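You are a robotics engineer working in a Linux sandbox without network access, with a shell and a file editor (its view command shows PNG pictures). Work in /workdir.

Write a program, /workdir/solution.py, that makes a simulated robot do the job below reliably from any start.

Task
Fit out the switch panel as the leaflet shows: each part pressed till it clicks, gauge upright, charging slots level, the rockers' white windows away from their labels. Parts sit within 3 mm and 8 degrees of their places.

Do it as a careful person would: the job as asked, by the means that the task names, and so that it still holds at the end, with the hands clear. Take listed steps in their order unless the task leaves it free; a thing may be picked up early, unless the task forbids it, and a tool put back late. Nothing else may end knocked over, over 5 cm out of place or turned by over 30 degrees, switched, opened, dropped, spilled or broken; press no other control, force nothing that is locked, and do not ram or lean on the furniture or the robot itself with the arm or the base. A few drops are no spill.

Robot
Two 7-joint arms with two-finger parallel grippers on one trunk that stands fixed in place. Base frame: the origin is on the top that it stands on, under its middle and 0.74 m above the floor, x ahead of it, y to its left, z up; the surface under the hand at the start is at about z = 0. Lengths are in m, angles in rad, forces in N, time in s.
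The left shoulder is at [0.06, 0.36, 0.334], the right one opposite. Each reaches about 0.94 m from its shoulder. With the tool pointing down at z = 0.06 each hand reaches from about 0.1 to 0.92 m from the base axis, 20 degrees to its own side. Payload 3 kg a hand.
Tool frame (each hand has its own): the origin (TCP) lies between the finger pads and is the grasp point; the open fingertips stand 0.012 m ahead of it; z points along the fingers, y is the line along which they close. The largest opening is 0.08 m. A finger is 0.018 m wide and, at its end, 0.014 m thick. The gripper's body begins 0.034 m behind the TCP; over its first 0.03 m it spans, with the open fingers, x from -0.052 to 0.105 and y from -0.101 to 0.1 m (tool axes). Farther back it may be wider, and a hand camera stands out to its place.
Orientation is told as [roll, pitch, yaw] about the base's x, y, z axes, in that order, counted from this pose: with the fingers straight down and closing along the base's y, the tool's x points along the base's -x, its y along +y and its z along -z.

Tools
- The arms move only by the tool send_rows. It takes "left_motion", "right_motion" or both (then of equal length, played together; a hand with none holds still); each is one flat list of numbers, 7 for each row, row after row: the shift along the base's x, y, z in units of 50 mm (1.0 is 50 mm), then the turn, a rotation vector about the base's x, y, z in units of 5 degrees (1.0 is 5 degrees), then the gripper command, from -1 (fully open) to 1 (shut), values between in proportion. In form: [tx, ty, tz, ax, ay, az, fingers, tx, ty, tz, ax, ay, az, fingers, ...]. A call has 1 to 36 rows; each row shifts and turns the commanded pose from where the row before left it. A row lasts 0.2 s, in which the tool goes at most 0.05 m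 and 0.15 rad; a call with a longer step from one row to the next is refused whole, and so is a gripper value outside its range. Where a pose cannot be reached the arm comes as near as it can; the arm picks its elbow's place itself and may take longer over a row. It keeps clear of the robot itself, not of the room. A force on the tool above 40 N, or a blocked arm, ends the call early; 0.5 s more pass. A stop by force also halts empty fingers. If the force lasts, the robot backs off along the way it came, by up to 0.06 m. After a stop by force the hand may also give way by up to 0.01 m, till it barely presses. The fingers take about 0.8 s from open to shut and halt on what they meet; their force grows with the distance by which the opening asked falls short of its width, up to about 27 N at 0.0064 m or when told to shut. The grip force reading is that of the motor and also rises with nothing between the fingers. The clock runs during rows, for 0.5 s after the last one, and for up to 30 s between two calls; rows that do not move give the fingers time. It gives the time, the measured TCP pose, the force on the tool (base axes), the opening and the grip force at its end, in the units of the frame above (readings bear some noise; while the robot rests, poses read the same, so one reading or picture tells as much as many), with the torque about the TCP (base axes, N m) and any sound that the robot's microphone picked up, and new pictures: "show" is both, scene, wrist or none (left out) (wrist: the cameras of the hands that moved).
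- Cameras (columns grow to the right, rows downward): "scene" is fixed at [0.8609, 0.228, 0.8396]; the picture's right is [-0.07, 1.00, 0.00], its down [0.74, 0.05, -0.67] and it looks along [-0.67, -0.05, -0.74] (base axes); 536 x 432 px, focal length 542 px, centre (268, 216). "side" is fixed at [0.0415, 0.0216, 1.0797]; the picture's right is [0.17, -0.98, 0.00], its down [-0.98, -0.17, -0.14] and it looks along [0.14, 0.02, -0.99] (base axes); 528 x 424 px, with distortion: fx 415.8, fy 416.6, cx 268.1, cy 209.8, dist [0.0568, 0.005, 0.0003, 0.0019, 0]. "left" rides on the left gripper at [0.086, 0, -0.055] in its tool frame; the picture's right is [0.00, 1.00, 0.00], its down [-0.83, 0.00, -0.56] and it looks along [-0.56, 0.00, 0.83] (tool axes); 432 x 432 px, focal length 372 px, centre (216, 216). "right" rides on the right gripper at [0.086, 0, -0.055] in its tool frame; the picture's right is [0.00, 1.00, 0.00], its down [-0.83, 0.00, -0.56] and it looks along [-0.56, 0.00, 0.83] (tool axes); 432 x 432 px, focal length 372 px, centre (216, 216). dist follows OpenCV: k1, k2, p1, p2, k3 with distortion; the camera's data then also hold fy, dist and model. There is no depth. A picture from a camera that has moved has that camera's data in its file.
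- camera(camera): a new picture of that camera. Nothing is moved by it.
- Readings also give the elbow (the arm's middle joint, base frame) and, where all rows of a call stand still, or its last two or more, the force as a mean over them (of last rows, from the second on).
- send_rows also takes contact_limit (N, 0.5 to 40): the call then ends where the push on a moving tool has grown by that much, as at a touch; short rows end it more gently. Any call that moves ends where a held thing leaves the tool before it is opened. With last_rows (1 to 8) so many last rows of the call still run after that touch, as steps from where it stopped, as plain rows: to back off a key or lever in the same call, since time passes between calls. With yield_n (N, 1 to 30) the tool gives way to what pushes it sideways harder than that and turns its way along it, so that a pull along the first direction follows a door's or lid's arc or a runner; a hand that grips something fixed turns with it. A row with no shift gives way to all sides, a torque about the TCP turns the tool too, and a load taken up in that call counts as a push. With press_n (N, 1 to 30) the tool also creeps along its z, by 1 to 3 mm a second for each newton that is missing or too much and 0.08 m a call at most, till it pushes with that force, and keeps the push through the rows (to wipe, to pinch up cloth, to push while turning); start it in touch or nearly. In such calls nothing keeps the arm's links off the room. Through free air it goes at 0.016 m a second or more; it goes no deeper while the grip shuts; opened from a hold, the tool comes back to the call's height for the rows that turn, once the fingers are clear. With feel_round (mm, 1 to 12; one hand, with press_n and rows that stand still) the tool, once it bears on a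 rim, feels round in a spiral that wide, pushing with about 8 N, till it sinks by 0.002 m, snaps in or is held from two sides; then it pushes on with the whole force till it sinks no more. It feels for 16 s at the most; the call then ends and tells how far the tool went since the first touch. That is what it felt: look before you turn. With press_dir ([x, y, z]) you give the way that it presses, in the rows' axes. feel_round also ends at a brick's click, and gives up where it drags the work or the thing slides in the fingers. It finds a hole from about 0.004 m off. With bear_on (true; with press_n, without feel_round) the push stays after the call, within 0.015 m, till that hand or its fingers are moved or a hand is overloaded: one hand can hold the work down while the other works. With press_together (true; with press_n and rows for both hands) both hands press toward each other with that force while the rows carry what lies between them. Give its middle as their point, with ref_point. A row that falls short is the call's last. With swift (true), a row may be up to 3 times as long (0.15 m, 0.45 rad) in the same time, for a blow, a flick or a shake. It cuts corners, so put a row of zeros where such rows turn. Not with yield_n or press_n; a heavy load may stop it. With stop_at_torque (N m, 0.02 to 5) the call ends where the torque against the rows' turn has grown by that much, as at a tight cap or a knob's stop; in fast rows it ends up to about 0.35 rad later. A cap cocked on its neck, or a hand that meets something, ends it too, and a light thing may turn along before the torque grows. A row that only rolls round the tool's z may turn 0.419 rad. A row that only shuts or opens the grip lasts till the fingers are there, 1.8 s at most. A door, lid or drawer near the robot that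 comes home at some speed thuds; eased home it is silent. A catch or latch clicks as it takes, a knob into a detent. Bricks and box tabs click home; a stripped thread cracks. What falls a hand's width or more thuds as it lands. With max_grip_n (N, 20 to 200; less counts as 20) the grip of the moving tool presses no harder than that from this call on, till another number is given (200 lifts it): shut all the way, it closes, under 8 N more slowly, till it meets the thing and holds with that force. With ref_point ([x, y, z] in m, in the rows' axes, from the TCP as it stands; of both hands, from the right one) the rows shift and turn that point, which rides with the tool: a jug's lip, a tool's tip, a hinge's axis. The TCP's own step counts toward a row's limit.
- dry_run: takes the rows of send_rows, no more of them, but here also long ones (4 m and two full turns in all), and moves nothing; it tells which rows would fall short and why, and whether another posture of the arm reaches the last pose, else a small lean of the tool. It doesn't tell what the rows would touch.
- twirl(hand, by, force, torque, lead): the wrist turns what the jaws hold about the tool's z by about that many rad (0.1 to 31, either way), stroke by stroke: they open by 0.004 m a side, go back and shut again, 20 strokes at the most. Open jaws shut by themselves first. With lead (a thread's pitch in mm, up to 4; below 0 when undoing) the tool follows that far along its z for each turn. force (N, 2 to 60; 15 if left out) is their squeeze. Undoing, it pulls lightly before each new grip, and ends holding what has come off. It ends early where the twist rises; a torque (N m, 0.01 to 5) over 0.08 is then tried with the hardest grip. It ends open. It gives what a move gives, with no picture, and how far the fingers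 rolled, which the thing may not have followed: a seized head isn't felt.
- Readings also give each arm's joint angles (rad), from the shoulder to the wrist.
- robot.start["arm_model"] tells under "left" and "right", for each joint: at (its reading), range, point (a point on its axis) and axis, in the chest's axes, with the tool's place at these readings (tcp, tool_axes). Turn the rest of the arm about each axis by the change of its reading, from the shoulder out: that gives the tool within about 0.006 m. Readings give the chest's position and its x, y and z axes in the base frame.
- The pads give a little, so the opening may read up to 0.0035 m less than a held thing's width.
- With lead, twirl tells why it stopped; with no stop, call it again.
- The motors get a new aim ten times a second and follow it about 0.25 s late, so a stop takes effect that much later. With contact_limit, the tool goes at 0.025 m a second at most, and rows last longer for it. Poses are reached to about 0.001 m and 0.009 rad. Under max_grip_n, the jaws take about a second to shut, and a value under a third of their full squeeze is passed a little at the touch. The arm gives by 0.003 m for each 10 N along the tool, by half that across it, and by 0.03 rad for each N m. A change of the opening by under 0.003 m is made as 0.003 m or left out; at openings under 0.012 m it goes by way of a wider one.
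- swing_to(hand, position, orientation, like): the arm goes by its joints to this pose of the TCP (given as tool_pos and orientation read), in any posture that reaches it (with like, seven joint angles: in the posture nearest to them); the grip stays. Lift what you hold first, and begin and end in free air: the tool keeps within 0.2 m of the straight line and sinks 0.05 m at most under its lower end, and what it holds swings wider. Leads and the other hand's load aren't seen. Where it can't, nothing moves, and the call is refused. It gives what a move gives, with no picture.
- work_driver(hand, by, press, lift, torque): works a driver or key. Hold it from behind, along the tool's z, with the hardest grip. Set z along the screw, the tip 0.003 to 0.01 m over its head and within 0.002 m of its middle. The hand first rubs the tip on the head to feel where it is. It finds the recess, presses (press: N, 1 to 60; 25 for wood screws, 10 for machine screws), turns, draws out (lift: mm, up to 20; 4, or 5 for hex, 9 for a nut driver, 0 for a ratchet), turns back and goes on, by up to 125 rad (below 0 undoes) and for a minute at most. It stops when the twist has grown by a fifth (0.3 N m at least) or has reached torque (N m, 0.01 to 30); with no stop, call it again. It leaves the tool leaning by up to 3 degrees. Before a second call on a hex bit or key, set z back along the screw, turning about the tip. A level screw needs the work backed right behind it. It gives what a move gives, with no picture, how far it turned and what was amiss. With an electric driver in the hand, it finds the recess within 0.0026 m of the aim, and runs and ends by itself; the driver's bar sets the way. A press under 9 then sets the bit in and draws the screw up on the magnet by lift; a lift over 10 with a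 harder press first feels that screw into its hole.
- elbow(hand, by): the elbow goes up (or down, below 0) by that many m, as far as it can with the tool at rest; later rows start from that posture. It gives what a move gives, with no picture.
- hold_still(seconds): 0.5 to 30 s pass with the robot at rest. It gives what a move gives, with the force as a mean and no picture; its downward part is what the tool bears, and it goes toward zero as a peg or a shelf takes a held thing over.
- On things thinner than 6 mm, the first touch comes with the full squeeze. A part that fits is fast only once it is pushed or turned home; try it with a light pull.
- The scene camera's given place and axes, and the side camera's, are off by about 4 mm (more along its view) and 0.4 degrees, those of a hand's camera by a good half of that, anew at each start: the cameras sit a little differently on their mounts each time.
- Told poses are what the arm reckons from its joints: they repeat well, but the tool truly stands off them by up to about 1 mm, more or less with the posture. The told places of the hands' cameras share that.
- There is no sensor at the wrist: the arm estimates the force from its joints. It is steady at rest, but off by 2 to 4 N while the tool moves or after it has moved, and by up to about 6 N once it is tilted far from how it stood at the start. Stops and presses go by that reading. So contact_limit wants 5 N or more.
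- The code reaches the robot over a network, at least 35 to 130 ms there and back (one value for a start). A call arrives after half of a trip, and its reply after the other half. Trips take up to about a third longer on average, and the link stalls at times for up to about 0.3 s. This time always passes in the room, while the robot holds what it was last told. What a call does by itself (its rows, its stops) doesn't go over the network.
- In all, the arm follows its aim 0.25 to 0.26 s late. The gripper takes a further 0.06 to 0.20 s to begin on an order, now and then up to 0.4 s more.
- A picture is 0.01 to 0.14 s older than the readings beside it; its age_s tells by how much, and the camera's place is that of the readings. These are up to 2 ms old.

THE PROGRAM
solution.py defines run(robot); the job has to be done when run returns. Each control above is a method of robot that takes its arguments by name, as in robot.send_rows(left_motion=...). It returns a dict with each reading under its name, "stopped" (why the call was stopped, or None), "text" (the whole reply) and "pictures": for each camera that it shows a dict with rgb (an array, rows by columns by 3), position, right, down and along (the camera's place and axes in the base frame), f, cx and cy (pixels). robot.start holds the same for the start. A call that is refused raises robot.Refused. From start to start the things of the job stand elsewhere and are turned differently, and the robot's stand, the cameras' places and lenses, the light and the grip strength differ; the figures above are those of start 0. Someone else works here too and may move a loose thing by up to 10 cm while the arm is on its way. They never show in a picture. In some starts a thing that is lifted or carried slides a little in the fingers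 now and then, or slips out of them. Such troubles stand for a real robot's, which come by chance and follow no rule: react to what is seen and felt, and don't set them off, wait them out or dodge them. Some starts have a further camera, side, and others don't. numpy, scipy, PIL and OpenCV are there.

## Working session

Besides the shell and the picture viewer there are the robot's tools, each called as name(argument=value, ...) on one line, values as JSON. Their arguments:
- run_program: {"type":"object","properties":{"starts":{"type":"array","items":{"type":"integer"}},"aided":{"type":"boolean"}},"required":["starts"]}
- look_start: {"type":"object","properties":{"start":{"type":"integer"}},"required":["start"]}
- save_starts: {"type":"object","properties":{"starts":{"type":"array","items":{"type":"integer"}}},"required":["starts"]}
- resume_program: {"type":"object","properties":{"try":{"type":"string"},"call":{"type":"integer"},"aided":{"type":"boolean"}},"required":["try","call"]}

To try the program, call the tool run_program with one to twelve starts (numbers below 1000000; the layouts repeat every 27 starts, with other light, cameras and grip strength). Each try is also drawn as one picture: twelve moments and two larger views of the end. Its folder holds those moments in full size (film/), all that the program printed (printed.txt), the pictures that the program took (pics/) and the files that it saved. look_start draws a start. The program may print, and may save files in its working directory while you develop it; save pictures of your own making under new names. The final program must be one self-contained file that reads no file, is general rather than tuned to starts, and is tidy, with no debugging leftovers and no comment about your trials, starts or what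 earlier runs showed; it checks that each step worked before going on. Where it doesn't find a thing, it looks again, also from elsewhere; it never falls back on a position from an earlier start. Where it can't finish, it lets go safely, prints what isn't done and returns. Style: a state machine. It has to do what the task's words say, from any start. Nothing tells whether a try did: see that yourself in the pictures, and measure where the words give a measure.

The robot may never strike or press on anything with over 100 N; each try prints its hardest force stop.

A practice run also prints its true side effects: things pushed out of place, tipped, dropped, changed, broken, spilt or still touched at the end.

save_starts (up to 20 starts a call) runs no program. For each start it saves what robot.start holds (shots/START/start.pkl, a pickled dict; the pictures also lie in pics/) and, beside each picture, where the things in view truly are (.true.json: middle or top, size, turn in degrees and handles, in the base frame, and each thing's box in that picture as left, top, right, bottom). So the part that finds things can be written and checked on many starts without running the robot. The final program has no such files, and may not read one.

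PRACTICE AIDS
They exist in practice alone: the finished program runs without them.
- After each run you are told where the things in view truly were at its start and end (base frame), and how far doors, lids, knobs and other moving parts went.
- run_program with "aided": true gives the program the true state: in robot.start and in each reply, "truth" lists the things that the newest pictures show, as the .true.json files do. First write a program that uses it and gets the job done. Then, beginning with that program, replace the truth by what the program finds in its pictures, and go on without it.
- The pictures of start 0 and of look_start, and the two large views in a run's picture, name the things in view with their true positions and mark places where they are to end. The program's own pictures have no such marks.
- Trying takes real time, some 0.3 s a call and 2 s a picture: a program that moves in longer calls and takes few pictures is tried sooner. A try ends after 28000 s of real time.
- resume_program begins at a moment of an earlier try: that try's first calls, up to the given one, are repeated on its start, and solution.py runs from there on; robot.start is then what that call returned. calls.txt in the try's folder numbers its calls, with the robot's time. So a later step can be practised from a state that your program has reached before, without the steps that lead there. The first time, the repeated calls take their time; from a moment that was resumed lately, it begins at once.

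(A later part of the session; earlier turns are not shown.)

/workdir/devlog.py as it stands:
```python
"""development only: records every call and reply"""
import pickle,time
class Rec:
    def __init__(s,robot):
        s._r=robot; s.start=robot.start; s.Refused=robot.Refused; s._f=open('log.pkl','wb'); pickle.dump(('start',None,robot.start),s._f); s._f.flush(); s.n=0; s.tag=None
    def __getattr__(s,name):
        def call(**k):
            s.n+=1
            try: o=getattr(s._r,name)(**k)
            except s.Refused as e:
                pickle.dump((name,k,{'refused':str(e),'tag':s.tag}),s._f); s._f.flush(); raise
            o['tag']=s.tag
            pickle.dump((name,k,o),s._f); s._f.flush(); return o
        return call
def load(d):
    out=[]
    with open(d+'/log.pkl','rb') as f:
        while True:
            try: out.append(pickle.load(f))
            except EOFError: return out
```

```bash
cd /workdir; wc -l src/* core.py; cat src/k_job.py
```

```text
   111 src/a_head.py
   165 src/b2_parts.py
   107 src/b_shapes.py
   117 src/c_arm.py
   211 src/d_view.py
   190 src/e_motion.py
   180 src/f_room.py
   208 src/g_find.py
   114 src/h_bench.py
   278 src/j_plan.py
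   378 src/k_job.py
  2059 core.py
  4118 total
# =========================================================================== the state machine

# Where the left hand's camera stands in a survey, and what it looks at; the right hand mirrors this.
SURVEY = [((0.66, 0.62, 0.50), (0.33, 0.66, 0)), ((0.70, 0.36, 0.50), (0.33, 0.38, 0)), ((0.70, 0.10, 0.50), (0.33, 0.12, 0)),
          ((0.45, 0.14, 0.50), (0.33, 0.14, 0)), ((0.32, -0.02, 0.47), (0.25, 0.34, 0)), ((0.14, 0.10, 0.50), (0.36, 0.12, 0)),
          ((0.32, 0.36, 0.47), (0.22, 0.00, 0)), ((0.20, 0.42, 0.50), (0.38, 0.42, 0)), ((0.34, 0.28, 0.47), (0.27, 0.62, 0)),
          ((0.36, 0.68, 0.47), (0.27, 0.40, 0)), ((0.20, 0.70, 0.50), (0.30, 0.70, 0))]
MOST_SETBACKS = 12  # for one part
OVER_SEAT = 5 * MM  # how far over its seat a part is aligned
GOOD_MATCH = 0.45


class Job:
    """Each state is a method that gives the next state. A setback leads to the state `recover`."""

    def __init__(self, robot):
        self.link, self.bench = Link(robot), Bench()
        self.arms = [Arm(self.link, side) for side in ("left", "right")]
        self.arms[0].other, self.arms[1].other = self.arms[::-1]
        self.part = self.bench.parts[0]
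        self.move = self.offer_way = None  # what is planned
        self.trouble, self.snags = None, []
        self.surveys = self.setbacks = self.setbacks_in_hand = self.misses = self.taps = self.clicks = 0
        self.faults = []

    def run(self):
        state = self.raise_hands
        while state:
            try:
                state = state()
            except Setback as trouble:
                self.trouble, state = trouble, self.recover

    # ------------------------------------------------------------------------------- helpers

    @property
    def holder(self):
        return next((arm for arm in self.arms if arm.part), None)

    def planner(self):
        return Planner(self.bench, self.arms, self.part, self.snags)

    def park(self):
        relief = self.bench.relief()
        arms = sorted(self.arms, key=lambda arm: -arm.pose[1, 3] * arm.outward)
        with contextlib.suppress(Setback):
            arms[0].park(relief)
        for arm in arms[::-1]:
            arm.park(relief)

    def enter(self, arm, way):
        """Send one arm along a way, with the other one standing aside."""
        relief = self.bench.relief()
        try:
            arm.other.travel(way.other_q, relief)
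        except Refusal:
            arm.park(relief)
            arm.other.travel(way.other_q, relief)
        arm.enter(way, relief)

    def look_from(self, arm, eye, target):
        """A view of the target from the eye, or None if the arm cannot get there."""
        relief = self.bench.relief()
        way = viewpoint(arm, eye, target, relief)
        with contextlib.suppress(Setback):
            if way:
                arm.travel(way.postures[0], relief)
                return arm.view()

    def see_seat(self, view, T):
        """The pose of the part's seat as a close view shows it, with the part at T; brings the panel's pose up to date."""
        bench, seat = self.bench, self.bench.panel @ self.part.seat
        hidden = view.screen([(self.part.shape.solids, T)] + [(part.shape.solids, bench.panel @ part.seat) for part in bench.seated])
        seen, match = fit(PANEL, bench.panel, [(view, hidden)], seat, [3 * MM, 3 * MM, 1.5 * MM, 0.006, 0.006, 0.02])
        if match < GOOD_MATCH:
            raise Missing("the panel is not where it was")
        seen = seen @ self.part.seat
        bench.panel = shift(*seen[:2, 3], seat[2, 3]) @ turn("z", heading(seen)) @ inverse(self.part.seat)
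        return seen

    def see_held(self, holder, *views):
        """The pose of a held part as close views from either hand show it; brings its hold up to date."""
        hands = [(hand_solids(round(arm.opening / MM)), arm.pose) for arm in self.arms]
        sights = [(view, view.screen([hand for arm, hand in zip(self.arms, hands) if arm.camera is not view.camera])) for view in views]
        look = functools.partial(fit, self.part.shape, holder.pose @ holder.hold, sights, holder.pose)
        T, match = look([3.5 * MM, 1.2 * MM, 3.5 * MM, 0.02, 0.1, 0.02])
        if match < 0.7:  # it may have slid a long way in the fingers
            slid_far = look([5 * MM, 1.2 * MM, 5 * MM, 0.02, 0.4, 0.02])
            T, match = slid_far if slid_far[1] > match + 0.12 else (T, match)
        if match < GOOD_MATCH or not has_its_colour(self.part, T, views):
            raise Setback(f"the {self.part.name} cannot be made out in the {holder.side} hand")
        T = turned_by_marks(self.part, T, views)
        holder.hold = inverse(holder.pose) @ T
        return T

    def nearest_turn(self, seat, T):
        """The seat, turned in the permitted way that is nearest to the part's pose T."""
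        if len(self.part.turns) > 4:
            return seat @ turn("z", heading(inverse(seat) @ T))
        return min(seat @ turn("z", np.array(self.part.turns) * DEG), key=lambda turned: gap(turned, T)[1])

    # -------------------------------------------------------------------------------- states

    def raise_hands(self):
        for arm in self.arms:
            arm.move(shift(z=max(0, 0.38 - arm.pose[2, 3])) @ arm.pose)
        return self.survey

    def survey(self):
        """Look at the whole bench from many sides, and closely round the place where a part was missed."""
        self.move, views = None, []
        self.park()
        random, place = np.random.default_rng(self.surveys), self.part.last_place
        ring = [] if place is None else carry(shift(*place[:2]) @ turn("z", np.arange(8) * 45 * DEG + self.surveys), np.array([[0.22, 0, 0.4], [0, 0, 0]]))
        for arm in self.arms:
            stations = np.array(SURVEY) * [1, arm.outward, 1] + random.uniform(-1, 1, (len(SURVEY), 2, 3)) * [[min(self.surveys, 2) * 0.025], [0]]
            own = list(filter(None, (self.look_from(arm, *station) for station in stations)))
            if not own:
                raise Missing(f"the {arm.side} hand got no view of the bench")
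            arm.camera.learn_bench(own)
            close = [self.look_from(arm, *station) for station in ring]
            ring = [station for station, view in zip(ring, close) if not view]
            views += own + list(filter(None, close))
            arm.park(self.bench.relief())
        self.surveys += 1
        self.bench.study(views, [arm.part for arm in self.arms])
        return self.choose

    def choose(self):
        """Plan how to pick the next part of the leaflet."""
        self.move, self.setbacks_in_hand = None, 0
        if self.holder:
            return self.decide
        part = next((part for part in self.bench.parts if not part.seated), None)
        if part is None:
            return self.finish
        if part is not self.part:
            self.part, self.setbacks, self.snags = part, 0, []
        if part.pose is None:
            raise Missing(f"the {part.name} is not in sight")
        planner = self.planner()
        if not planner.can_seat():
            part.last_place = (self.bench.panel @ part.seat)[:3, 3]
            raise Missing(f"there is no room at the {part.name}'s seat")
        self.move = planner.pick(part.pose)
        if not self.move or planner.snag_cost(self.move.tool) > 20:
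            self.move = planner.rough_pick(part.pose) or self.move
        if not self.move:
            self.bench.doubt(part)
            raise Missing(f"there is no room to pick the {part.name}")
        return self.approach

    def approach(self):
        self.move.arm.set_fingers(self.move.opening)
        self.enter(self.move.arm, self.move.way)
        return self.inspect

    def inspect(self):
        """Measure the part from just above it, and fit the planned move to it."""
        part, view = self.part, self.move.arm.view()
        middle = carry(part.pose, part.shape.middle)
        sigmas = [4 * MM, 4 * MM, 0.3 * MM, 0.005, 0.005, 0.08]
        T, match = fit(part.shape, part.pose, [(view, view.screen(self.bench.near(middle, part)))], shift(*middle), sigmas)
        if match < GOOD_MATCH or not has_its_colour(part, T, [view]):
            self.bench.doubt(part)
            self.move = None
            raise Missing(f"the {part.name} is not where it was")
        part.pose = turned_by_marks(part, T, [view])
        planner = self.planner()
        self.move = (planner.rough_pick if self.move.grasp.kind == "rough" else planner.pick)(part.pose, like=self.move)
        if not self.move:
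            raise Refusal(f"the {part.name} has to be picked another way")
        return self.pick

    def pick(self):
        arm, part = self.move.arm, self.part
        gate, hover, tool = self.move.way.path
        arm.rehearse(hover, tool, hover, gate)
        arm.set_fingers(self.move.opening)
        arm.way_out = [hover, gate]
        arm.move(hover, between(hover, tool, 0.3))
        arm.move(tool, contact_limit=10)
        arm.take(part, part.pose, self.move.grasp)
        part.pose = None
        arm.leave()
        return self.decide

    def decide(self):
        """Plan what to do with the held part: seat it, hand it over or else lay it down to be picked anew."""
        arm, planner = self.holder, self.planner()
        self.move = None
        if self.setbacks_in_hand < 3:
            self.move = planner.seating(arm, arm.grasp, arm.hold)
            if self.move:
                return self.carry_to_seat
            meeting = arm.grasp.kind == "body" and planner.meeting(arm, arm.grasp, arm.hold)
            if meeting:
                self.offer_way, self.move = meeting.offer, meeting.take
                return self.hold_out
        return self.lay_down

    def hold_out(self):
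        taker = self.move.arm
        self.enter(taker.other, self.offer_way)
        taker.set_fingers(self.move.opening)
        taker.enter(self.move.way, self.bench.relief())
        return self.hand_over

    def hand_over(self):
        """Both cameras measure the part twice while the taker comes to take its head; then the giver lets go."""
        taker, giver = self.move.arm, self.move.arm.other
        T = self.see_held(giver, giver.view(), taker.view())
        grasp = self.planner().retake(giver, T, self.move)
        if not grasp:
            raise Setback(f"the {self.part.name} has to be handed over another way")
        taker.set_fingers(min(grasp.width + 14 * MM, WIDEST))
        taker.move(T @ grasp.tool @ shift(z=-0.035))
        T = self.see_held(giver, giver.view(), taker.view())
        taker.way_out.insert(0, T @ grasp.tool @ shift(z=-0.035))
        taker.move(taker.way_out[0], T @ grasp.tool, contact_limit=10)
        taker.take(self.part, T, grasp)
        giver.let_go(16 * MM)
        giver.leave()
        taker.leave()
        self.setbacks_in_hand = 0
        return self.decide

    def lay_down(self):
        arm, part = self.holder, self.part
        self.move = self.planner().laying(arm, arm.grasp, arm.hold)
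        if not self.move:
            raise Missing(f"there is no room to lay the {part.name} down")
        self.enter(arm, self.move.way)
        arm.move(shift(z=0.02) @ self.move.tool)
        arm.push(shift(z=0.5 * MM) @ self.move.tool, contact_limit=7)
        laid = self.move.tool @ arm.hold
        arm.let_go(self.move.opening - arm.grasp.width)
        views = []
        for rise in 0.07, 0.12:
            arm.move(shift(z=rise) @ self.move.tool)
            views.append(arm.view())
        arm.way_out = arm.way_out[-1:]
        arm.leave()
        self.bench.find_again(part, laid[:3, 3] * [1, 1, 0], views)
        self.setbacks += 1
        return self.choose if self.setbacks <= MOST_SETBACKS else self.finish

    def carry_to_seat(self):
        self.enter(self.move.arm, self.move.way)
        self.misses = self.taps = 0
        return self.sight

    def sight(self):
        """From well above, measure how the part is held and where its seat is, and fit the planned move to that."""
        arm, view = self.move.arm, self.move.arm.view()
        T = self.see_held(arm, view)
        seat = self.see_seat(view, T)
        move = self.planner().seating(arm, arm.grasp, arm.hold, like=self.move)
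        if not (move and self.part.marks_read):
            raise Setback(f"the {self.part.name} cannot be seated as it is held")
        gate, hover, tool = move.way.path
        arm.rehearse(hover, tool, hover, gate)
        self.move, arm.way_out = move, [hover, gate]
        goal = self.nearest_turn(seat, move.tool @ arm.hold) @ shift(z=self.part.depth + OVER_SEAT) @ inverse(T) @ arm.aim
        arm.move(shift(z=move.rise - self.part.depth - OVER_SEAT) @ goal, shift(z=0.01) @ goal)
        arm.move(goal, contact_limit=10)
        return self.align

    def align(self):
        """Bring the part's tip just over its seat, measuring both in the same pictures."""
        arm = self.move.arm
        for _ in range(4):
            view = arm.view()
            T = self.see_held(arm, view)
            goal = self.nearest_turn(self.see_seat(view, T), T) @ shift(z=self.part.depth + OVER_SEAT)
            tip = shift(z=-self.part.depth if self.part.name != "knob" else 0)
            error = step_of(inverse(goal @ tip) @ T @ tip)
            if np.hypot(*error[:2]) < 0.6 * MM and abs(error[2]) < 2 * MM and np.linalg.norm(error[3:]) < 1.2 * DEG:
                break
            goal = goal @ inverse(T) @ arm.aim
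            arm.move(shift(z=8 * MM) @ goal, shift(z=4 * MM) @ goal, goal)
        return self.lower

    def lower(self):
        """Lower the part into its seat. If it bears on the rim, feel round for the hole; if that fails, align it anew."""
        arm, over = self.move.arm, self.move.arm.aim
        drop = self.part.depth + OVER_SEAT - max(2.5 * MM, self.move.short)
        self.clicks, inside = self.link.clicks, arm.pose[2, 3] - drop + 3.5 * MM
        for _ in range(4):
            height = arm.pose[2, 3]
            arm.push(shift(z=-drop) @ over, contact_limit=8)
            if arm.pose[2, 3] < inside or height - arm.pose[2, 3] < 2 * MM:
                break
        if arm.pose[2, 3] > inside:
            arm.feel_round()
        if arm.pose[2, 3] < inside:
            return self.press
        arm.push(shift(z=over[2, 3] - arm.aim[2, 3]) @ arm.aim)
        self.misses += 1
        if self.misses > 2:
            raise Setback(f"the {self.part.name} does not go into its seat")
        return self.align

    def press(self):
        arm = self.move.arm
        if not self.move.short:
            arm.press(self.clicks, 27)
        self.part.pose = shift(z=-self.move.short) @ arm.pose @ arm.hold
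        arm.let_go(self.move.opening - arm.grasp.width)
        arm.move(shift(z=min(0.05, self.move.rise) - self.move.short) @ arm.aim)
        return self.check

    def check(self):
        """See that the part sits as it should. One that has not clicked is pressed with the fingertips or picked anew."""
        arm, part, view = self.move.arm, self.part, self.move.arm.view()
        clicked = self.link.clicks > self.clicks
        try:
            seat = self.see_seat(view, part.pose)
        finally:
            part.seated = clicked
        T, match = fit(part.shape, self.nearest_turn(seat, part.pose), [(view, view.screen())], seat, [0.7 * MM, 0.7 * MM, 2 * MM, 0.02, 0.02, 0.02])
        T = turned_by_marks(part, T, [view])
        distance, angle = gap(self.nearest_turn(seat, T), T)
        print(f"{part.name}: {'clicked' if clicked else 'no click'}, {distance / MM:.1f} mm and {angle / DEG:.1f} degrees from its place")
        if clicked:
            if match > GOOD_MATCH and (distance > 3 * MM or angle > 8 * DEG):
                self.faults.append(f"the {part.name} does not sit true")
            arm.leave()
            return self.choose
        part.pose = self.bench.panel @ part.seat @ inverse(seat) @ T
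        if self.taps < 2 and distance < 5 * MM and angle < 6 * DEG:
            return self.tap
        raise Setback(f"the {part.name} has not clicked")

    def tap(self):
        """Press on the part's top with the shut fingers."""
        arm, over = self.move.arm, self.move.arm.aim
        self.taps += 1
        arm.set_fingers(0)
        top = carry(self.part.pose, np.array([0, 0, self.part.shape.corners[:, 2].max()]))
        tips = carry(arm.aim, np.array([[-8 * MM, 0, TIP], [0, 0, TIP + MM], [8 * MM, 0, TIP]]))
        touch = shift(*(top - tips[tips[:, 2].argmin()])) @ arm.aim
        arm.move(shift(z=0.015) @ touch)
        arm.push(shift(z=-4 * MM) @ touch, contact_limit=6)
        arm.press(self.clicks, 45, 2.2 * MM * self.taps)
        arm.move(over)
        arm.set_fingers(self.move.opening)
        return self.check

    def recover(self):
        """Get both arms into free air, and go on from what is known then."""
        print(f"Setback: {self.trouble}.")
        self.setbacks += self.trouble.burden
        self.setbacks_in_hand += self.trouble.burden
        if self.move:
            self.snags.append((self.move.tool, self.trouble.aversion))
            self.move = None
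        if self.setbacks > MOST_SETBACKS + 3:
            return self.report
        for arm in sorted(self.arms, key=lambda arm: bool(arm.part)):
            arm.leave()
        if self.setbacks > MOST_SETBACKS:
            return self.lay_down if self.holder else self.finish
        if isinstance(self.trouble, Missing) or self.bench.panel is None:
            return self.survey
        return self.decide if self.holder else self.choose

    def finish(self):
        self.park()
        return self.report

    def report(self):
        faults = self.faults + [f"the {part.name} is not fitted" for part in self.bench.parts if not part.seated]
        print("Not done: " + "; ".join(faults) + "." if faults else "All parts are fitted and have clicked.")


def run(robot):
    Job(robot).run()
```

```bash
cd /workdir; cat src/a_head.py src/e_motion.py
```

```text
"""Fit out the switch panel with two arms.

A state machine (class Job, at the end) surveys the bench with the hand cameras and then takes the
parts in the leaflet's order. A standing part is picked by its head. A lying one is picked by its
body and handed to the other hand, which takes its head. The part and its hole are measured in one
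picture, and the part is lowered, pressed till it clicks and checked.

Poses are 4 x 4 matrices in the base frame. Lengths are in m, angles in rad, forces in N.
"""
import contextlib
import functools
import itertools
from dataclasses import dataclass, replace

import cv2
import numpy as np
from scipy import ndimage
from scipy.optimize import linear_sum_assignment
from scipy.spatial.transform import Rotation

MM = 0.001
DEG = np.pi / 180


class Setback(Exception):
    """A step did not work; the state machine decides how to go on."""
    burden = 1.0  # how much of the patience for a part it uses up
    aversion = 4.0  # what later plans pay for trying the same move again


class Refusal(Setback):
    """A move cannot be made as it was planned, and was not begun."""
    burden, aversion = 0.25, 15.0


class Bump(Setback):
    """A hand met something where there should have been free air."""
    aversion = 12.0


class Missing(Setback):
    """A thing is not where it was thought to be; the bench has to be surveyed again."""


# ======================================================================================= poses

def shift(x=0.0, y=0.0, z=0.0):
    T = np.eye(4)
    T[:3, 3] = x, y, z
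    return T


def turn(axis, angle):
    """Turn about the axis 'x', 'y' or 'z'; an array of angles gives an array of poses."""
    i, j = {"x": (1, 2), "y": (2, 0), "z": (0, 1)}[axis]
    T = np.broadcast_to(np.eye(4), np.shape(angle) + (4, 4)).copy()
    T[..., i, i] = T[..., j, j] = np.cos(angle)
    T[..., j, i] = np.sin(angle)
    T[..., i, j] = -np.sin(angle)
    return T


def pose(position, axes):
    T = shift(*position)
    T[:3, :3] = axes
    return T


def nudge(step):
    """The pose of a small step: three shifts, then a rotation vector."""
    return pose(step[:3], Rotation.from_rotvec(step[3:6]).as_matrix())


def step_of(T):
    return np.concatenate([T[:3, 3], Rotation.from_matrix(T[:3, :3]).as_rotvec()])


def inverse(T):
    return np.linalg.inv(T)


def carry(T, points):
    return points @ np.swapaxes(T[..., :3, :3], -1, -2) + (T[..., None, :3, 3] if T.ndim > 2 else T[:3, 3])


def gap(A, B):
    """Distance and angle between two poses."""
    step = step_of(inverse(A) @ B)
    return np.linalg.norm(step[:3]), np.linalg.norm(step[3:])


def between(A, B, share):
    spin = Rotation.from_matrix(B[:3, :3] @ A[:3, :3].T).as_rotvec()
    return pose(A[:3, 3] + share * (B[:3, 3] - A[:3, 3]), Rotation.from_rotvec(share * spin).as_matrix() @ A[:3, :3])


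def unit(v):
    return v / (np.linalg.norm(v, axis=-1, keepdims=True) + 1e-12)


def wrap(angle):
    return (angle + np.pi) % (2 * np.pi) - np.pi


def heading(T):
    return np.arctan2(T[1, 0], T[0, 0])


DOWN = turn("y", np.pi)  # the tool's axes at roll = pitch = yaw = 0


# ====================================================================================== motion

SIDEWAYS_GIVE = 0.15 * MM  # by how much the arm gives for each newton across the tool


class Link:
    """The robot's controls, with its latest readings and the clicks that it has heard."""

    def __init__(self, robot):
        self.robot, self.readings, self.clicks = robot, dict(robot.start), 0

    def call(self, control, **arguments):
        try:
            reply = getattr(self.robot, control)(**arguments)
        except self.robot.Refused as refusal:
            raise Refusal(f"{control} was refused: {refusal}") from None
        self.readings.update(reply)
        self.clicks += any(sound in str(reply.get("heard")) for sound in ("snap", "click"))
        return reply


class Arm:
    """One arm: its readings, its commanded pose (aim), what it holds, and its elementary moves."""

    def __init__(self, link, side):
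        self.link, self.side, self.camera = link, side, Camera()
        chest = pose(link.readings["chest position"], np.transpose(link.readings["chest axes"]))
        self.chain = Chain(link.readings["arm_model"][side], chest)
        self.aim, self.grip = self.pose, -1.0
        self.part = self.hold = self.grasp = None  # the held part, its pose in the tool frame and how it was taken
        self.way_out = []  # the poses through which it gets back into free air
        self.other = None
        self.outward = np.sign(self.chain.shoulder[1])
        self.parked = np.array([1.2 * self.outward * self.chain.signs[0], -0.45, 0, 2.1, 0, 1.45, -0.8])

    def reading(self, name):
        return np.array(self.link.readings[f"{self.side}_{name}"])

    @property
    def pose(self):
        return pose(self.reading("tool_pos"), Rotation.from_euler("xyz", self.reading("orientation")).as_matrix() @ DOWN[:3, :3])

    @property
    def q(self):
        return self.reading("joint angles")

    @property
    def opening(self):
        return float(self.reading("width"))

    @property
    def load(self):
        """Points of the held part in the tool frame."""
        return carry(self.hold, self.part.shape.cloud[::3]) if self.part else np.zeros((0, 3))

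    def balls(self, hand=True):
        """The arm and its load as rows of centre and radius."""
        load = [(*carry(self.pose @ self.hold, self.part.shape.middle), self.part.shape.radius)] if self.part else []
        return np.vstack([self.chain.body(self.q, hand), *load])

    def call(self, control, **arguments):
        """Use a control that moves; tells why it stopped, if it did. Notices when the held part is gone."""
        stopped = self.link.call(control, **arguments)["stopped"]
        if self.part and self.opening < 0.4 * self.grasp.width:
            part, self.part, self.aim = self.part, None, self.pose
            part.last_place = self.pose[:3, 3]
            raise Missing(f"the {part.name} slipped out of the {self.side} hand")
        return stopped

    def rows(self, goals, pace):
        rows, start = [], self.aim
        for goal in goals:
            move = np.concatenate([goal[:3, 3] - start[:3, 3], Rotation.from_matrix(goal[:3, :3] @ start[:3, :3].T).as_rotvec()])
            count = int(np.ceil(max(np.linalg.norm(move[:3]) / pace, np.linalg.norm(move[3:]) / min(0.14, 8 * pace), 0.5)))
            rows += [[*(move[:3] / count / 0.05), *(move[3:] / count / (5 * DEG)), self.grip]] * count
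            start = goal
        return rows

    def send(self, rows, **options):
        """Play rows; tells why they were stopped, if they were."""
        for first in range(0, len(rows), 36):
            motion = np.ravel(rows[first:first + 36]).tolist()
            stopped = self.call("send_rows", **{self.side + "_motion": motion}, **options)
            if stopped:
                return stopped

    def push(self, *goals, pace=0.025, rest=0, **options):
        """Command straight lines through the goals, whatever the tool meets; tells why it stopped, if it did."""
        stopped = self.send(self.rows(goals, pace) + [[0] * 6 + [self.grip]] * rest, **options)
        self.aim = self.pose if stopped else goals[-1]
        return stopped

    def move(self, *goals, **options):
        """Go through free air along straight lines."""
        stopped = self.push(*goals, **options)
        distance, angle = gap(self.pose, goals[-1])
        if stopped or distance > 4 * MM or angle > 2 * DEG:
            self.aim = self.pose
            raise Bump(f"the {self.side} arm was {stopped}") if stopped else Setback(f"the {self.side} arm fell short")

    def rehearse(self, *goals):
        """Have the robot check that it can follow straight lines through the goals."""
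        text = self.link.call("dry_run", **{self.side + "_motion": np.ravel(self.rows(goals, 0.03)[:36]).tolist()})["text"]
        if "fall short" in text:
            raise Refusal(f"the {self.side} arm cannot follow the planned way")

    def swing(self, q, splits=2):
        """Go to a nearby posture by the joints; if the robot finds no way, in shorter swings or else in straight lines."""
        goal = self.chain.tool(q)
        orientation = Rotation.from_matrix(goal[:3, :3] @ DOWN[:3, :3]).as_euler("xyz")
        try:
            stopped = self.call("swing_to", hand=self.side, position=goal[:3, 3].tolist(), orientation=orientation.tolist(), like=q.tolist())
        except Refusal:
            if not splits:
                return self.move(self.chain.tool((self.q + q) / 2), goal)
            self.swing((self.q + q) / 2, splits - 1)
            return self.swing(q, splits - 1)
        self.aim = goal
        if stopped or gap(self.pose, goal)[0] > 10 * MM:
            self.aim = self.pose
            raise Setback(f"the {self.side} arm did not finish its swing: {stopped or 'it fell short'}")

    def set_fingers(self, opening):
        self.grip = float(np.clip(1 - 2 * opening / WIDEST, -1, 1))
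        self.push(self.aim, rest=1)

    def take(self, part, T, grasp):
        """Shut the fingers on the part at T; where they find another width than its own, open them again."""
        opening = self.opening
        self.set_fingers(0)
        if not -(0.45 * grasp.width if grasp.kind == "rough" else 4 * MM) < self.opening - grasp.width < 1.5 * MM:
            found = self.opening
            self.set_fingers(opening)
            raise Setback(f"the {self.side} fingers found {found / MM:.0f} mm, not the {part.name}")
        hold = inverse(self.pose) @ T
        self.part, self.grasp, self.hold = part, grasp, shift(y=-hold[1, 3]) @ hold

    def let_go(self, room):
        self.part = None
        self.set_fingers(self.opening + room)

    def travel(self, q, relief):
        if np.any(np.greater(gap(self.pose, self.chain.tool(q)), (5 * MM, 2 * DEG))) or abs(self.q - q).max() > 0.3:
            for posture in find_route(self, q, relief):
                self.swing(posture)

    def park(self, relief):
        self.travel(self.parked, relief)

    def stances(self, place):
        """Postures that leave the other hand room at a place. If that is close by, they are upright, with the shoulder's narrow side to it."""
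        x, y, _ = place - self.chain.shoulder
        if np.hypot(x, y) > 0.24:
            return [self.parked]
        bearings = (np.arctan2(y * self.outward, x) - np.array([0, 25, 50]) * DEG + 60 * DEG) % np.pi - 60 * DEG
        return [np.array([bearing * self.outward * self.chain.signs[0], -0.35, 0, 1.1, 0, 1.45, -0.8]) for bearing in bearings]

    def enter(self, way, relief):
        """Go to the way's gate and on to its last pose but one."""
        self.travel(way.postures[0], relief)
        self.rehearse(*way.path, *way.path[-2::-1])
        self.way_out = way.path[-2::-1]
        self.move(*way.path[:-1])

    def leave(self):
        """Go back into free air."""
        stopped = self.way_out and self.push(*self.way_out)
        if stopped:
            raise Setback(f"the {self.side} arm was stopped on its way out: {stopped}")
        self.way_out = []

    def feel_round(self):
        """With the held part bearing on a rim, feel round for the hole and push the part in as far as it goes lightly."""
        self.send([[0] * 6 + [self.grip]] * 2, press_n=12, press_dir=[0, 0, -1], feel_round=3)
        self.aim = self.pose

    def press(self, clicks, most, step=2.2 * MM):
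        """Push straight down, harder step by step, until more than so many clicks have been heard; then ease off."""
        at_rest = self.reading("contact_force")
        for _ in range(14):
            force = self.reading("contact_force") - at_rest
            if self.link.clicks > clicks or force[2] > most or self.push(shift(*force[:2] * SIDEWAYS_GIVE, -step) @ self.aim):
                break
        self.push(self.pose)

    def view(self):
        picture = self.link.call("camera", camera=self.side)["pictures"][self.side]
        return View(picture, self.camera, self.opening, np.vstack([self.balls(hand=False), self.other.balls()]))
```

```bash
cd /workdir; cat src/j_plan.py; cat dev_solution.py; cat devrun.py
```

```text
# ==================================================================================== planning

RISE = 0.06  # how far over its goal a hand stops for a look
HAND_OVER_COST = 6
MIDDLE = np.array([0.34, 0, 0])  # both arms work well about this place


@dataclass
class Move:
    """An arm's way to a pose at which it takes or leaves a part, and its opening on the way."""
    arm: Arm
    grasp: Grasp
    way: Way
    opening: float
    cost: float
    short: float = 0  # how far short of its seat the part has to be let go, for lack of room

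    @property
    def tool(self):
        return self.way.path[-1]

    @property
    def rise(self):
        return self.way.path[-2][2, 3] - self.tool[2, 3]

    def resembles(self, arm, tool):
        return arm is self.arm and np.all(np.less(gap(self.tool, tool), (0.02, 25 * DEG)))


@dataclass
class Meeting:
    """A hand-over: the giver's way to hold the part out, and the taker's move."""
    offer: Way
    take: Move
    cost: float


def cheapest(options, work_out, tries=80):
    """The cheapest result of working out options (least cost, ...), tried in the order of their least costs."""
    best = None
    for option in sorted(options, key=lambda option: option[0]):
        if best and (option[0] > best.cost - 0.5 or tries <= 0):
            break
        result = work_out(*option)
        tries -= 1
        if result and (not best or result.cost < best.cost):
            best = result
    return best


def hands_gap(tool, opening, other_tool, other_opening):
    return hand_gap(carry(inverse(other_tool) @ tool, np.vstack(hand_points(round(opening / MM)))), other_opening)


class Planner:
    """Plans for one part, on the bench as it is known now. Snags are the tool poses of failed moves, with their aversions."""

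    def __init__(self, bench, arms, part, snags):
        self.bench, self.arms, self.part, self.snags = bench, arms, part, snags
        self.relief = bench.relief(without=part)
        self.seatings, self.meetings = {}, {}

    def snag_cost(self, tools):
        """What tool poses cost for resembling those at which something went wrong."""
        nearness = [aversion * np.exp(-(((tools - T) * [2, 2, 2, 30]) ** 2).sum((-1, -2))) for T, aversion in self.snags]
        return sum(nearness, np.zeros(tools.shape[:-2]))

    def way_down(self, arm, tool, opening, load, rise):
        """A way that ends by going straight down to the tool pose from so high over it, or None."""
        hover = shift(z=rise) @ tool
        descents = [find_way(arm, [hover, tool], self.relief, stance, from_gate=False) for stance in arm.other.stances(tool[:3, 3])]
        if not any(descents):
            return None
        other_q = min(filter(None, descents), key=lambda descent: descent.cost).other_q
        outward, inward = (unit(v * [1, 1, 0]) for v in (hover[:3, 3] - arm.chain.shoulder, MIDDLE - hover[:3, 3]))
        for out, towards_middle in (0, 0), (0.1, 0), (0, 0.12), (0.1, 0.12), (0.06, 0), (0.15, 0), (0.06, 0.06), (0.06, 0.2), (0.12, -0.1):
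            gate = shift(*(out * outward + towards_middle * inward)) @ hover
            gate = shift(z=max(0.03, 0.02 - self.relief.spare(gate, opening, TRANSIT, load)[0])) @ gate
            if self.relief.spare(along([gate, hover], 0.01)[0], opening, TIGHT, load).min() > 0:
                way = find_way(arm, [gate, hover, tool], self.relief, other_q)
                if way:
                    return way

    def openings(self, tool, width):
        """The openings with which the fingers fit round a width at a tool pose, with their costs; the best first."""
        for room, play, cost in (EASY, 16 * MM, 0), (EASY, 10 * MM, 1), (TIGHT, 16 * MM, 2.5), (TIGHT, 8 * MM, 3.5):
            if self.relief.spare(tool, width + play, room)[0] > 0:
                yield width + play, cost

    def seating(self, arm, grasp, hold, like=None):
        """The move that puts the held part into its seat, or None. It can be asked to be like an earlier move."""
        def work_out(cost, tool, opening, short, rise):
            key = arm, rise, *np.round(tool[:3].ravel() + 1e-6, 3)
            if key not in self.seatings:
                self.seatings[key] = self.way_down(arm, tool, opening, carry(hold, self.part.shape.cloud[::3]), self.part.depth + rise)
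            way = self.seatings[key]
            return way and Move(arm, grasp, way, opening, cost + way.cost, short)

        options = []
        for angle in self.part.turns if grasp.kind == "head" else ():
            tool = self.bench.panel @ self.part.seat @ turn("z", angle * DEG) @ inverse(hold)
            for short in (0, 8 * MM) if not like or like.resembles(arm, tool) else ():
                fits = next(self.openings(shift(z=max(3 * MM, short)) @ tool, grasp.width), None)
                if fits:
                    cost = fits[1] / 2 + self.snag_cost(tool) + short / MM
                    options += [(cost, tool, fits[0], short, 0.035), (cost + 3, tool, fits[0], short, 0.015)]
                    break
        return cheapest(options, work_out)

    def can_seat(self):
        return any(self.seating(arm, grasp, inverse(grasp.tool)) for grasp in self.part.grasps for arm in self.arms)

    def takings(self, giver, hold, width):
        """The head grasps that the giver's hand leaves room for, with their least costs."""
        giving = inverse(hold)
        for grasp in self.part.grasps:
            if grasp.kind == "head":
                room = hands_gap(giving, width, grasp.tool, grasp.width + 14 * MM)
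                camera_behind_giver = max(0, -grasp.tool[:3, 0] @ giving[:3, 2])
                if room > 3 * MM:
                    yield grasp.cost + 3 * camera_behind_giver + 3 * ramp(room, 15 * MM, 3 * MM), grasp

    def offers(self, giver, hold):
        """Poses in which to hold the part out, its head towards the taker and both hands leaning alike."""
        x, y, z = -inverse(hold)[:3, 2]
        for ahead, across, bearing, lean in itertools.product((0, 0.07, -0.06), (0, -0.08, 0.08), (0, -30, 30, -55, 55), (0, -15, 15)):
            T = (shift(*MIDDLE) @ shift(ahead, across) @ turn("z", (bearing - 90 * giver.outward) * DEG) @ turn("y", np.arccos(z) / 2 + lean * DEG)
                 @ turn("z", np.pi - np.arctan2(y, x)))
            yield 8 * (abs(ahead) + abs(across)) + abs(bearing) / 50 + abs(lean) / 20, T

    def meeting(self, giver, grasp, hold):
        """The hand-over after which the other hand can seat the part, or None."""
        taker, load = giver.other, carry(hold, self.part.shape.cloud[::3])
        seatings = functools.lru_cache(None)(lambda head: self.seating(taker, head, inverse(head.tool)))
        takings = list(self.takings(giver, hold, grasp.width))

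        def take(T, offer, cost, head):
            path = [T @ head.tool @ shift(z=-back) for back in (0.16, RISE, 0)]
            opening = min(head.width + 14 * MM, WIDEST)
            if seatings(head) and self.relief.spare(path, opening, EASY).min() > 0.02:
                way = find_way(taker, path, self.relief, offer.postures[-1], hands_meet=True)
                return way and Move(taker, head, way, opening, cost + way.cost + seatings(head).cost + self.snag_cost(path[-1]))

        def meet(cost, T):
            height = max(0.2, 0.03 - self.relief.spare(T @ inverse(hold), grasp.width, TRANSIT, load)[0])
            T = shift(z=height) @ T
            offer = find_way(giver, [T @ inverse(hold) @ shift(z=-back) for back in (0.1, 0, 0)], self.relief, taker.parked)
            move = offer and cheapest(takings, functools.partial(take, T, offer), 8)
            return move and Meeting(offer, move, cost + offer.cost + move.cost)

        if any(seatings(head) for _, head in sorted(takings, key=lambda taking: taking[0])):
            least = min(cost for cost, _ in takings)
            return cheapest([(least + cost, T) for cost, T in self.offers(giver, hold)], meet, 6)

    def retake(self, giver, T, like):
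        """The head grasp for the part as it is seen held out at T, nearly by the planned move; or None."""
        options = [(gap(like.tool, T @ grasp.tool)[1], grasp) for _, grasp in self.takings(giver, giver.hold, giver.grasp.width)]
        for angle, grasp in sorted(options, key=lambda option: option[0]):
            if like.resembles(like.arm, T @ grasp.tool) and self.seating(like.arm, grasp, inverse(grasp.tool)):
                return grasp

    def sequel_cost(self, arm, grasp):
        """What it costs to get the part from this grasp into its seat; None if that cannot be done."""
        hold = inverse(grasp.tool)
        if grasp.kind == "head":
            seating = self.seating(arm, grasp, hold)
            return seating and seating.cost
        key = (arm, *np.round(np.r_[grasp.tool[2], grasp.width] + 1e-6, 3)) if self.part.round and not self.part.marks else (arm, grasp)
        if key not in self.meetings:
            self.meetings[key] = self.meeting(arm, grasp, hold)
        return self.meetings[key] and self.meetings[key].cost

    def reach_for(self, T, grasp, like):
        """The moves, one for each arm that can, which put the open fingers round the part resting at T."""
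        tool, cloud = T @ grasp.tool, carry(inverse(grasp.tool), self.part.shape.cloud[::2])
        passing = (cloud - np.arange(0, 0.035, 0.005)[:, None, None] * tool[2, :3]).reshape(-1, 3)
        fits = []
        for opening, cost in self.openings(tool, grasp.width):
            room = hand_gap(passing, opening)
            fits += [(cost + 5 * ramp(room, 3 * MM, 1.5 * MM), opening)] if room > 1.5 * MM else []
            if room > 3 * MM:
                break
        just_over = carry(T, self.part.shape.corners)[:, 2].max() - tool[2, 3] + 0.024
        for arm in self.arms if fits else ():
            cost, opening = min(fits)
            for rise, extra in ((RISE, 0), (just_over, 3)) if not like or like.resembles(arm, tool) else ():
                way = self.way_down(arm, tool, opening, cloud, rise)
                if way:
                    yield Move(arm, grasp, way, opening, grasp.cost + cost + extra + way.cost)
                    break

    def hopeful(self, tools, like):
        """Which tool poses pass a quick test of the hand against the bench and the robot's fixed parts."""
        chain = self.arms[0].chain
        fixed, hand = np.vstack([POST] + [arm.chain.foot for arm in self.arms]), chain.ball_links == 8
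        body = carry(np.float32(tools), np.float32(hand_points(0)[0][::13]))
        keep = np.flatnonzero((body[..., 2] > self.relief.widened(TIGHT[2])[cells(body)]).all(1) & (tools[:, 2, 2] < -0.45))
        keep = keep[ball_gap(carry(tools[keep], chain.ball_centres[hand]), chain.ball_radii[hand], fixed[:, :3], fixed[:, 3]) > BODY_GAP]
        return [index for index in keep if not like or like.resembles(like.arm, tools[index])]

    def pick(self, T, like=None, tries=16):
        """The move that picks the part at T so that it can be seated, or None."""
        def work_out(least, grasp):
            moves = [(move, self.sequel_cost(move.arm, grasp)) for move in self.reach_for(T, grasp, like)]
            moves = [replace(move, cost=move.cost + least - grasp.cost + sequel) for move, sequel in moves if sequel is not None]
            return min(moves, key=lambda move: move.cost, default=None)

        tools = T @ np.array([grasp.tool for grasp in self.part.grasps])
        rolls = abs(tools[:, 2, 1])
        costs = [grasp.cost + HAND_OVER_COST * (grasp.kind == "body") for grasp in self.part.grasps] + 6 * rolls + self.snag_cost(tools)
        return cheapest([(costs[index], self.part.grasps[index]) for index in self.hopeful(tools, like) if rolls[index] < 0.3], work_out, tries)

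    def rough_pick(self, T, like=None):
        """A move that gets hold of the part at T somehow, to shift it on the bench; or None.

        Tool poses are drawn at random. Where none works, more are drawn round those that came the nearest.
        """
        def work_out(least, index):
            grasp = self.part.rough_grasp(inverse(T) @ tools[index])
            if grasp:
                lacks[index] = max(0, -self.relief.spare(T @ grasp.tool, grasp.width + 8 * MM, TIGHT)[0])
            moves = self.reach_for(T, grasp, like) if lacks[index] == 0 else ()
            return min((replace(move, cost=move.cost + least) for move in moves), key=lambda move: move.cost, default=None)

        middle, top = carry(T, self.part.shape.middle), carry(T, self.part.shape.corners)[:, 2].max()
        random = np.random.default_rng(0)
        draws = np.column_stack([random.uniform(-1, 1, 20000), random.triangular(-1.2, 0, 1.2, (20000, 4))])
        for _ in range(6):
            yaw, pitch, roll, aside, rise = draws.T
            pitch, roll = np.where(pitch < 0, 35, 60) * DEG * pitch, 25 * DEG * roll
            tools = turn("z", np.pi * yaw) @ turn("y", pitch) @ turn("x", roll) @ DOWN
            tools[:, :3, 3] = middle + 10 * MM * aside[:, None] * tools[:, :3, 0]
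            tools[:, 2, 3] += 0.7 * (top - middle[2]) + 10 * MM * rise
            costs = abs(pitch) / (25 * DEG) + abs(roll) / (7 * DEG) + 2 * abs(aside) + abs(rise) + self.snag_cost(tools)
            lacks = np.ones(len(tools))
            hopeful = np.array(self.hopeful(tools, like), int)
            hopeful = np.r_[hopeful[np.argsort(costs[hopeful])][:200], random.permutation(hopeful)[:200]]
            move = cheapest([(costs[index], index) for index in set(hopeful)], work_out, 60)
            if move or not len(hopeful):
                return move
            nearest = hopeful[np.argsort(lacks[hopeful] + random.uniform(0, 5 * MM, len(hopeful)))[:40]]
            draws = draws[random.choice(nearest, 8000)] + random.normal(size=(8000, 5)) * [0.04, 0.15, 0.2, 0.25, 0.25]

    def free_spots(self):
        """Bare places on the bench, those with much room and near the middle first."""
        room, airy = (ndimage.distance_transform_edt(self.relief.widened(1) < height) * CELL for height in (3 * MM, 50 * MM))
        places = cell_points()
        merit = np.minimum(room, 0.055) + 0.4 * np.minimum(airy, 0.12) - 0.12 * np.linalg.norm((places - MIDDLE) * [1.5, 1, 0], axis=2)
        for centre, radius in ROBOT_FEET:
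            merit -= 0.5 * np.maximum(radius + 0.1 - np.linalg.norm(places[..., :2] - centre, axis=2), 0)
        peaks = (merit == widen(merit, 12)) & (room > self.part.shape.radius + 4 * MM) & (places[..., 0] > 0.12)
        return places[peaks][np.argsort(-merit[peaks])[:8]]

    def laying(self, arm, grasp, hold):
        """The move that lays the held part down, if possible where it can be picked for seating; or None."""
        def awkwardness(rest):
            tool = rest @ inverse(hold)
            lowest = carry(tool, np.vstack(hand_points(round(grasp.width / MM) + 8)))[:, 2].min()
            return (lowest < 0.5 * MM, np.arccos(-tool[2, 2]) - 40 * DEG * (rest[2, 2] > 0.99))

        spins = turn("z", np.arange(0, 360, 5 if self.part.round else 90) * DEG)
        rests = np.concatenate([rest @ spins[::1 if self.part.body[1] == self.part.body[-1] else 2] for rest in self.part.rests])
        rest, load = min(rests, key=awkwardness), carry(hold, self.part.shape.cloud[::3])
        moves = []
        for rank, spot in enumerate(self.free_spots()):
            for T in shift(*spot) @ turn("z", np.arange(0, 360, 30) * DEG) @ rest:
                tool = T @ inverse(hold)
                fits = next(self.openings(shift(z=2 * MM) @ tool, grasp.width), None)
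                way = fits and self.way_down(arm, tool, fits[0], load, RISE)
                if way:
                    sequel = self.pick(T, tries=0)
                    cost = rank + fits[1] + way.cost + self.snag_cost(tool) + (sequel.cost if sequel else 100)
                    moves.append(Move(arm, grasp, way, fits[0], cost))
            if any(move.cost < 16 + 2 * rank for move in moves):
                break
        return min(moves, key=lambda move: move.cost, default=None)


import sys
sys.path.insert(0,'/workdir')
import devrun
def run(robot):
    devrun.run(robot,stop=lambda job,name: job.setbacks>8 or job.link.readings['clock']>3000)
"""development harness: logs states, fits and truth; can resume from a saved state"""
import os
os.environ['OPENBLAS_NUM_THREADS']='1'
import core,pickle,time,traceback,sys
from core import *
from devlog import Rec
NAMES={'gauge':'battery gauge','charging outlet':'charging outlet','power outlet':'power outlet','dimmer':'dimmer unit','knob':'dimmer knob',**{c+' rocker':c+' rocker switch' for c in ROCKER_COLOURS}}
def overlay(view,shape,Ts,hidden=None,sc=2):
    im=cv2.resize(view.rgb[:,:,::-1].astype(np.uint8),None,fx=sc,fy=sc,interpolation=cv2.INTER_CUBIC)
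    for T,col in zip(Ts,[(0,255,0),(0,0,255),(255,255,0)]):
        _,uv,_=view.edge_points(shape,inverse(view.pose)@T,hidden or (lambda p:np.zeros(len(p),bool)))
        for u in uv: cv2.circle(im,tuple(np.round((u+0.5)*sc-0.5).astype(int).tolist()),1,col,-1)
    return im
def run(robot,stop=None):
    rec=Rec(robot); log=open('trace.txt','w'); os.makedirs('st',exist_ok=True); os.makedirs('fit',exist_ok=True)
    def say(*a): print(*a,file=log,flush=True)
    job=Job(rec) if 'arm_model' in robot.start and robot.start.get('clock',0)<0.01 else None; state=job and job.raise_hands
    if job is None:
        path=open('/workdir/resume.txt').read().split()
        job,name=pickle.load(open(path[0],'rb')); job.link.robot=rec; job.link.readings.update(robot.start); state=getattr(job,path[1] if len(path)>1 else name); rec.n=int(path[0].split('/')[-1][:4])
    fit0=core.fit; cur=['']
    def fit(shape,T,sights,frame,sigmas):
        R,m=fit0(shape,T,sights,frame,sigmas); part=next((p for p in job.bench.parts if p.shape is shape),None); name=part.name if part else 'panel'
        t=next((t for t in job.link.readings.get('truth') or [] if t['name']==NAMES.get(name,'switch panel')),None); e=''
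        if t: e=f" truth-err {((carry(R,shape.middle)-t['centre'])*1e3).round(1)} tilt {np.arccos(R[2,2].clip(-1,1))/DEG:.0f}/{t['tilt']} yaw {heading(R)/DEG:.0f}/{t['yaw']}"
        d=step_of(inverse(frame)@R@inverse(T)@frame)
        say(f"      fit {name[:6]} m {m:.2f} moved {(d[:3]*1e3).round(1)} {(d[3:]/DEG).round(1)}{e}")
        cv2.imwrite(f'fit/{rec.n:04d}_{cur[0]}_{name[:3]}.jpg',np.hstack([overlay(view,shape,[R],hidden) for view,hidden in sights]))
        return R,m
    core.fit=fit
    t0=time.time()
    while state:
        cur[0]=state.__name__
        job.link.robot=None
        for p in job.bench.parts: p.shape.aspects={}
        pickle.dump((job,cur[0]),open(f'st/{rec.n:04d}_{cur[0]}.pkl','wb')); job.link.robot=rec
        m=job.move
        say(f"{rec.n} t={job.link.readings['clock']:.0f}/{time.time()-t0:.0f} {cur[0]} [{job.part.name}]"+(f" {m.arm.side} {m.grasp.kind} {m.cost:.1f}" if m and cur[0] in('approach','hold_out','carry_to_seat','pick') else ''))
        if stop and stop(job,cur[0]): break
        try: state=state()
        except Setback as e:
            job.trouble,state=e,job.recover; say('   !!',e)
        except Exception:
            say(traceback.format_exc()); traceback.print_exc(); break
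```

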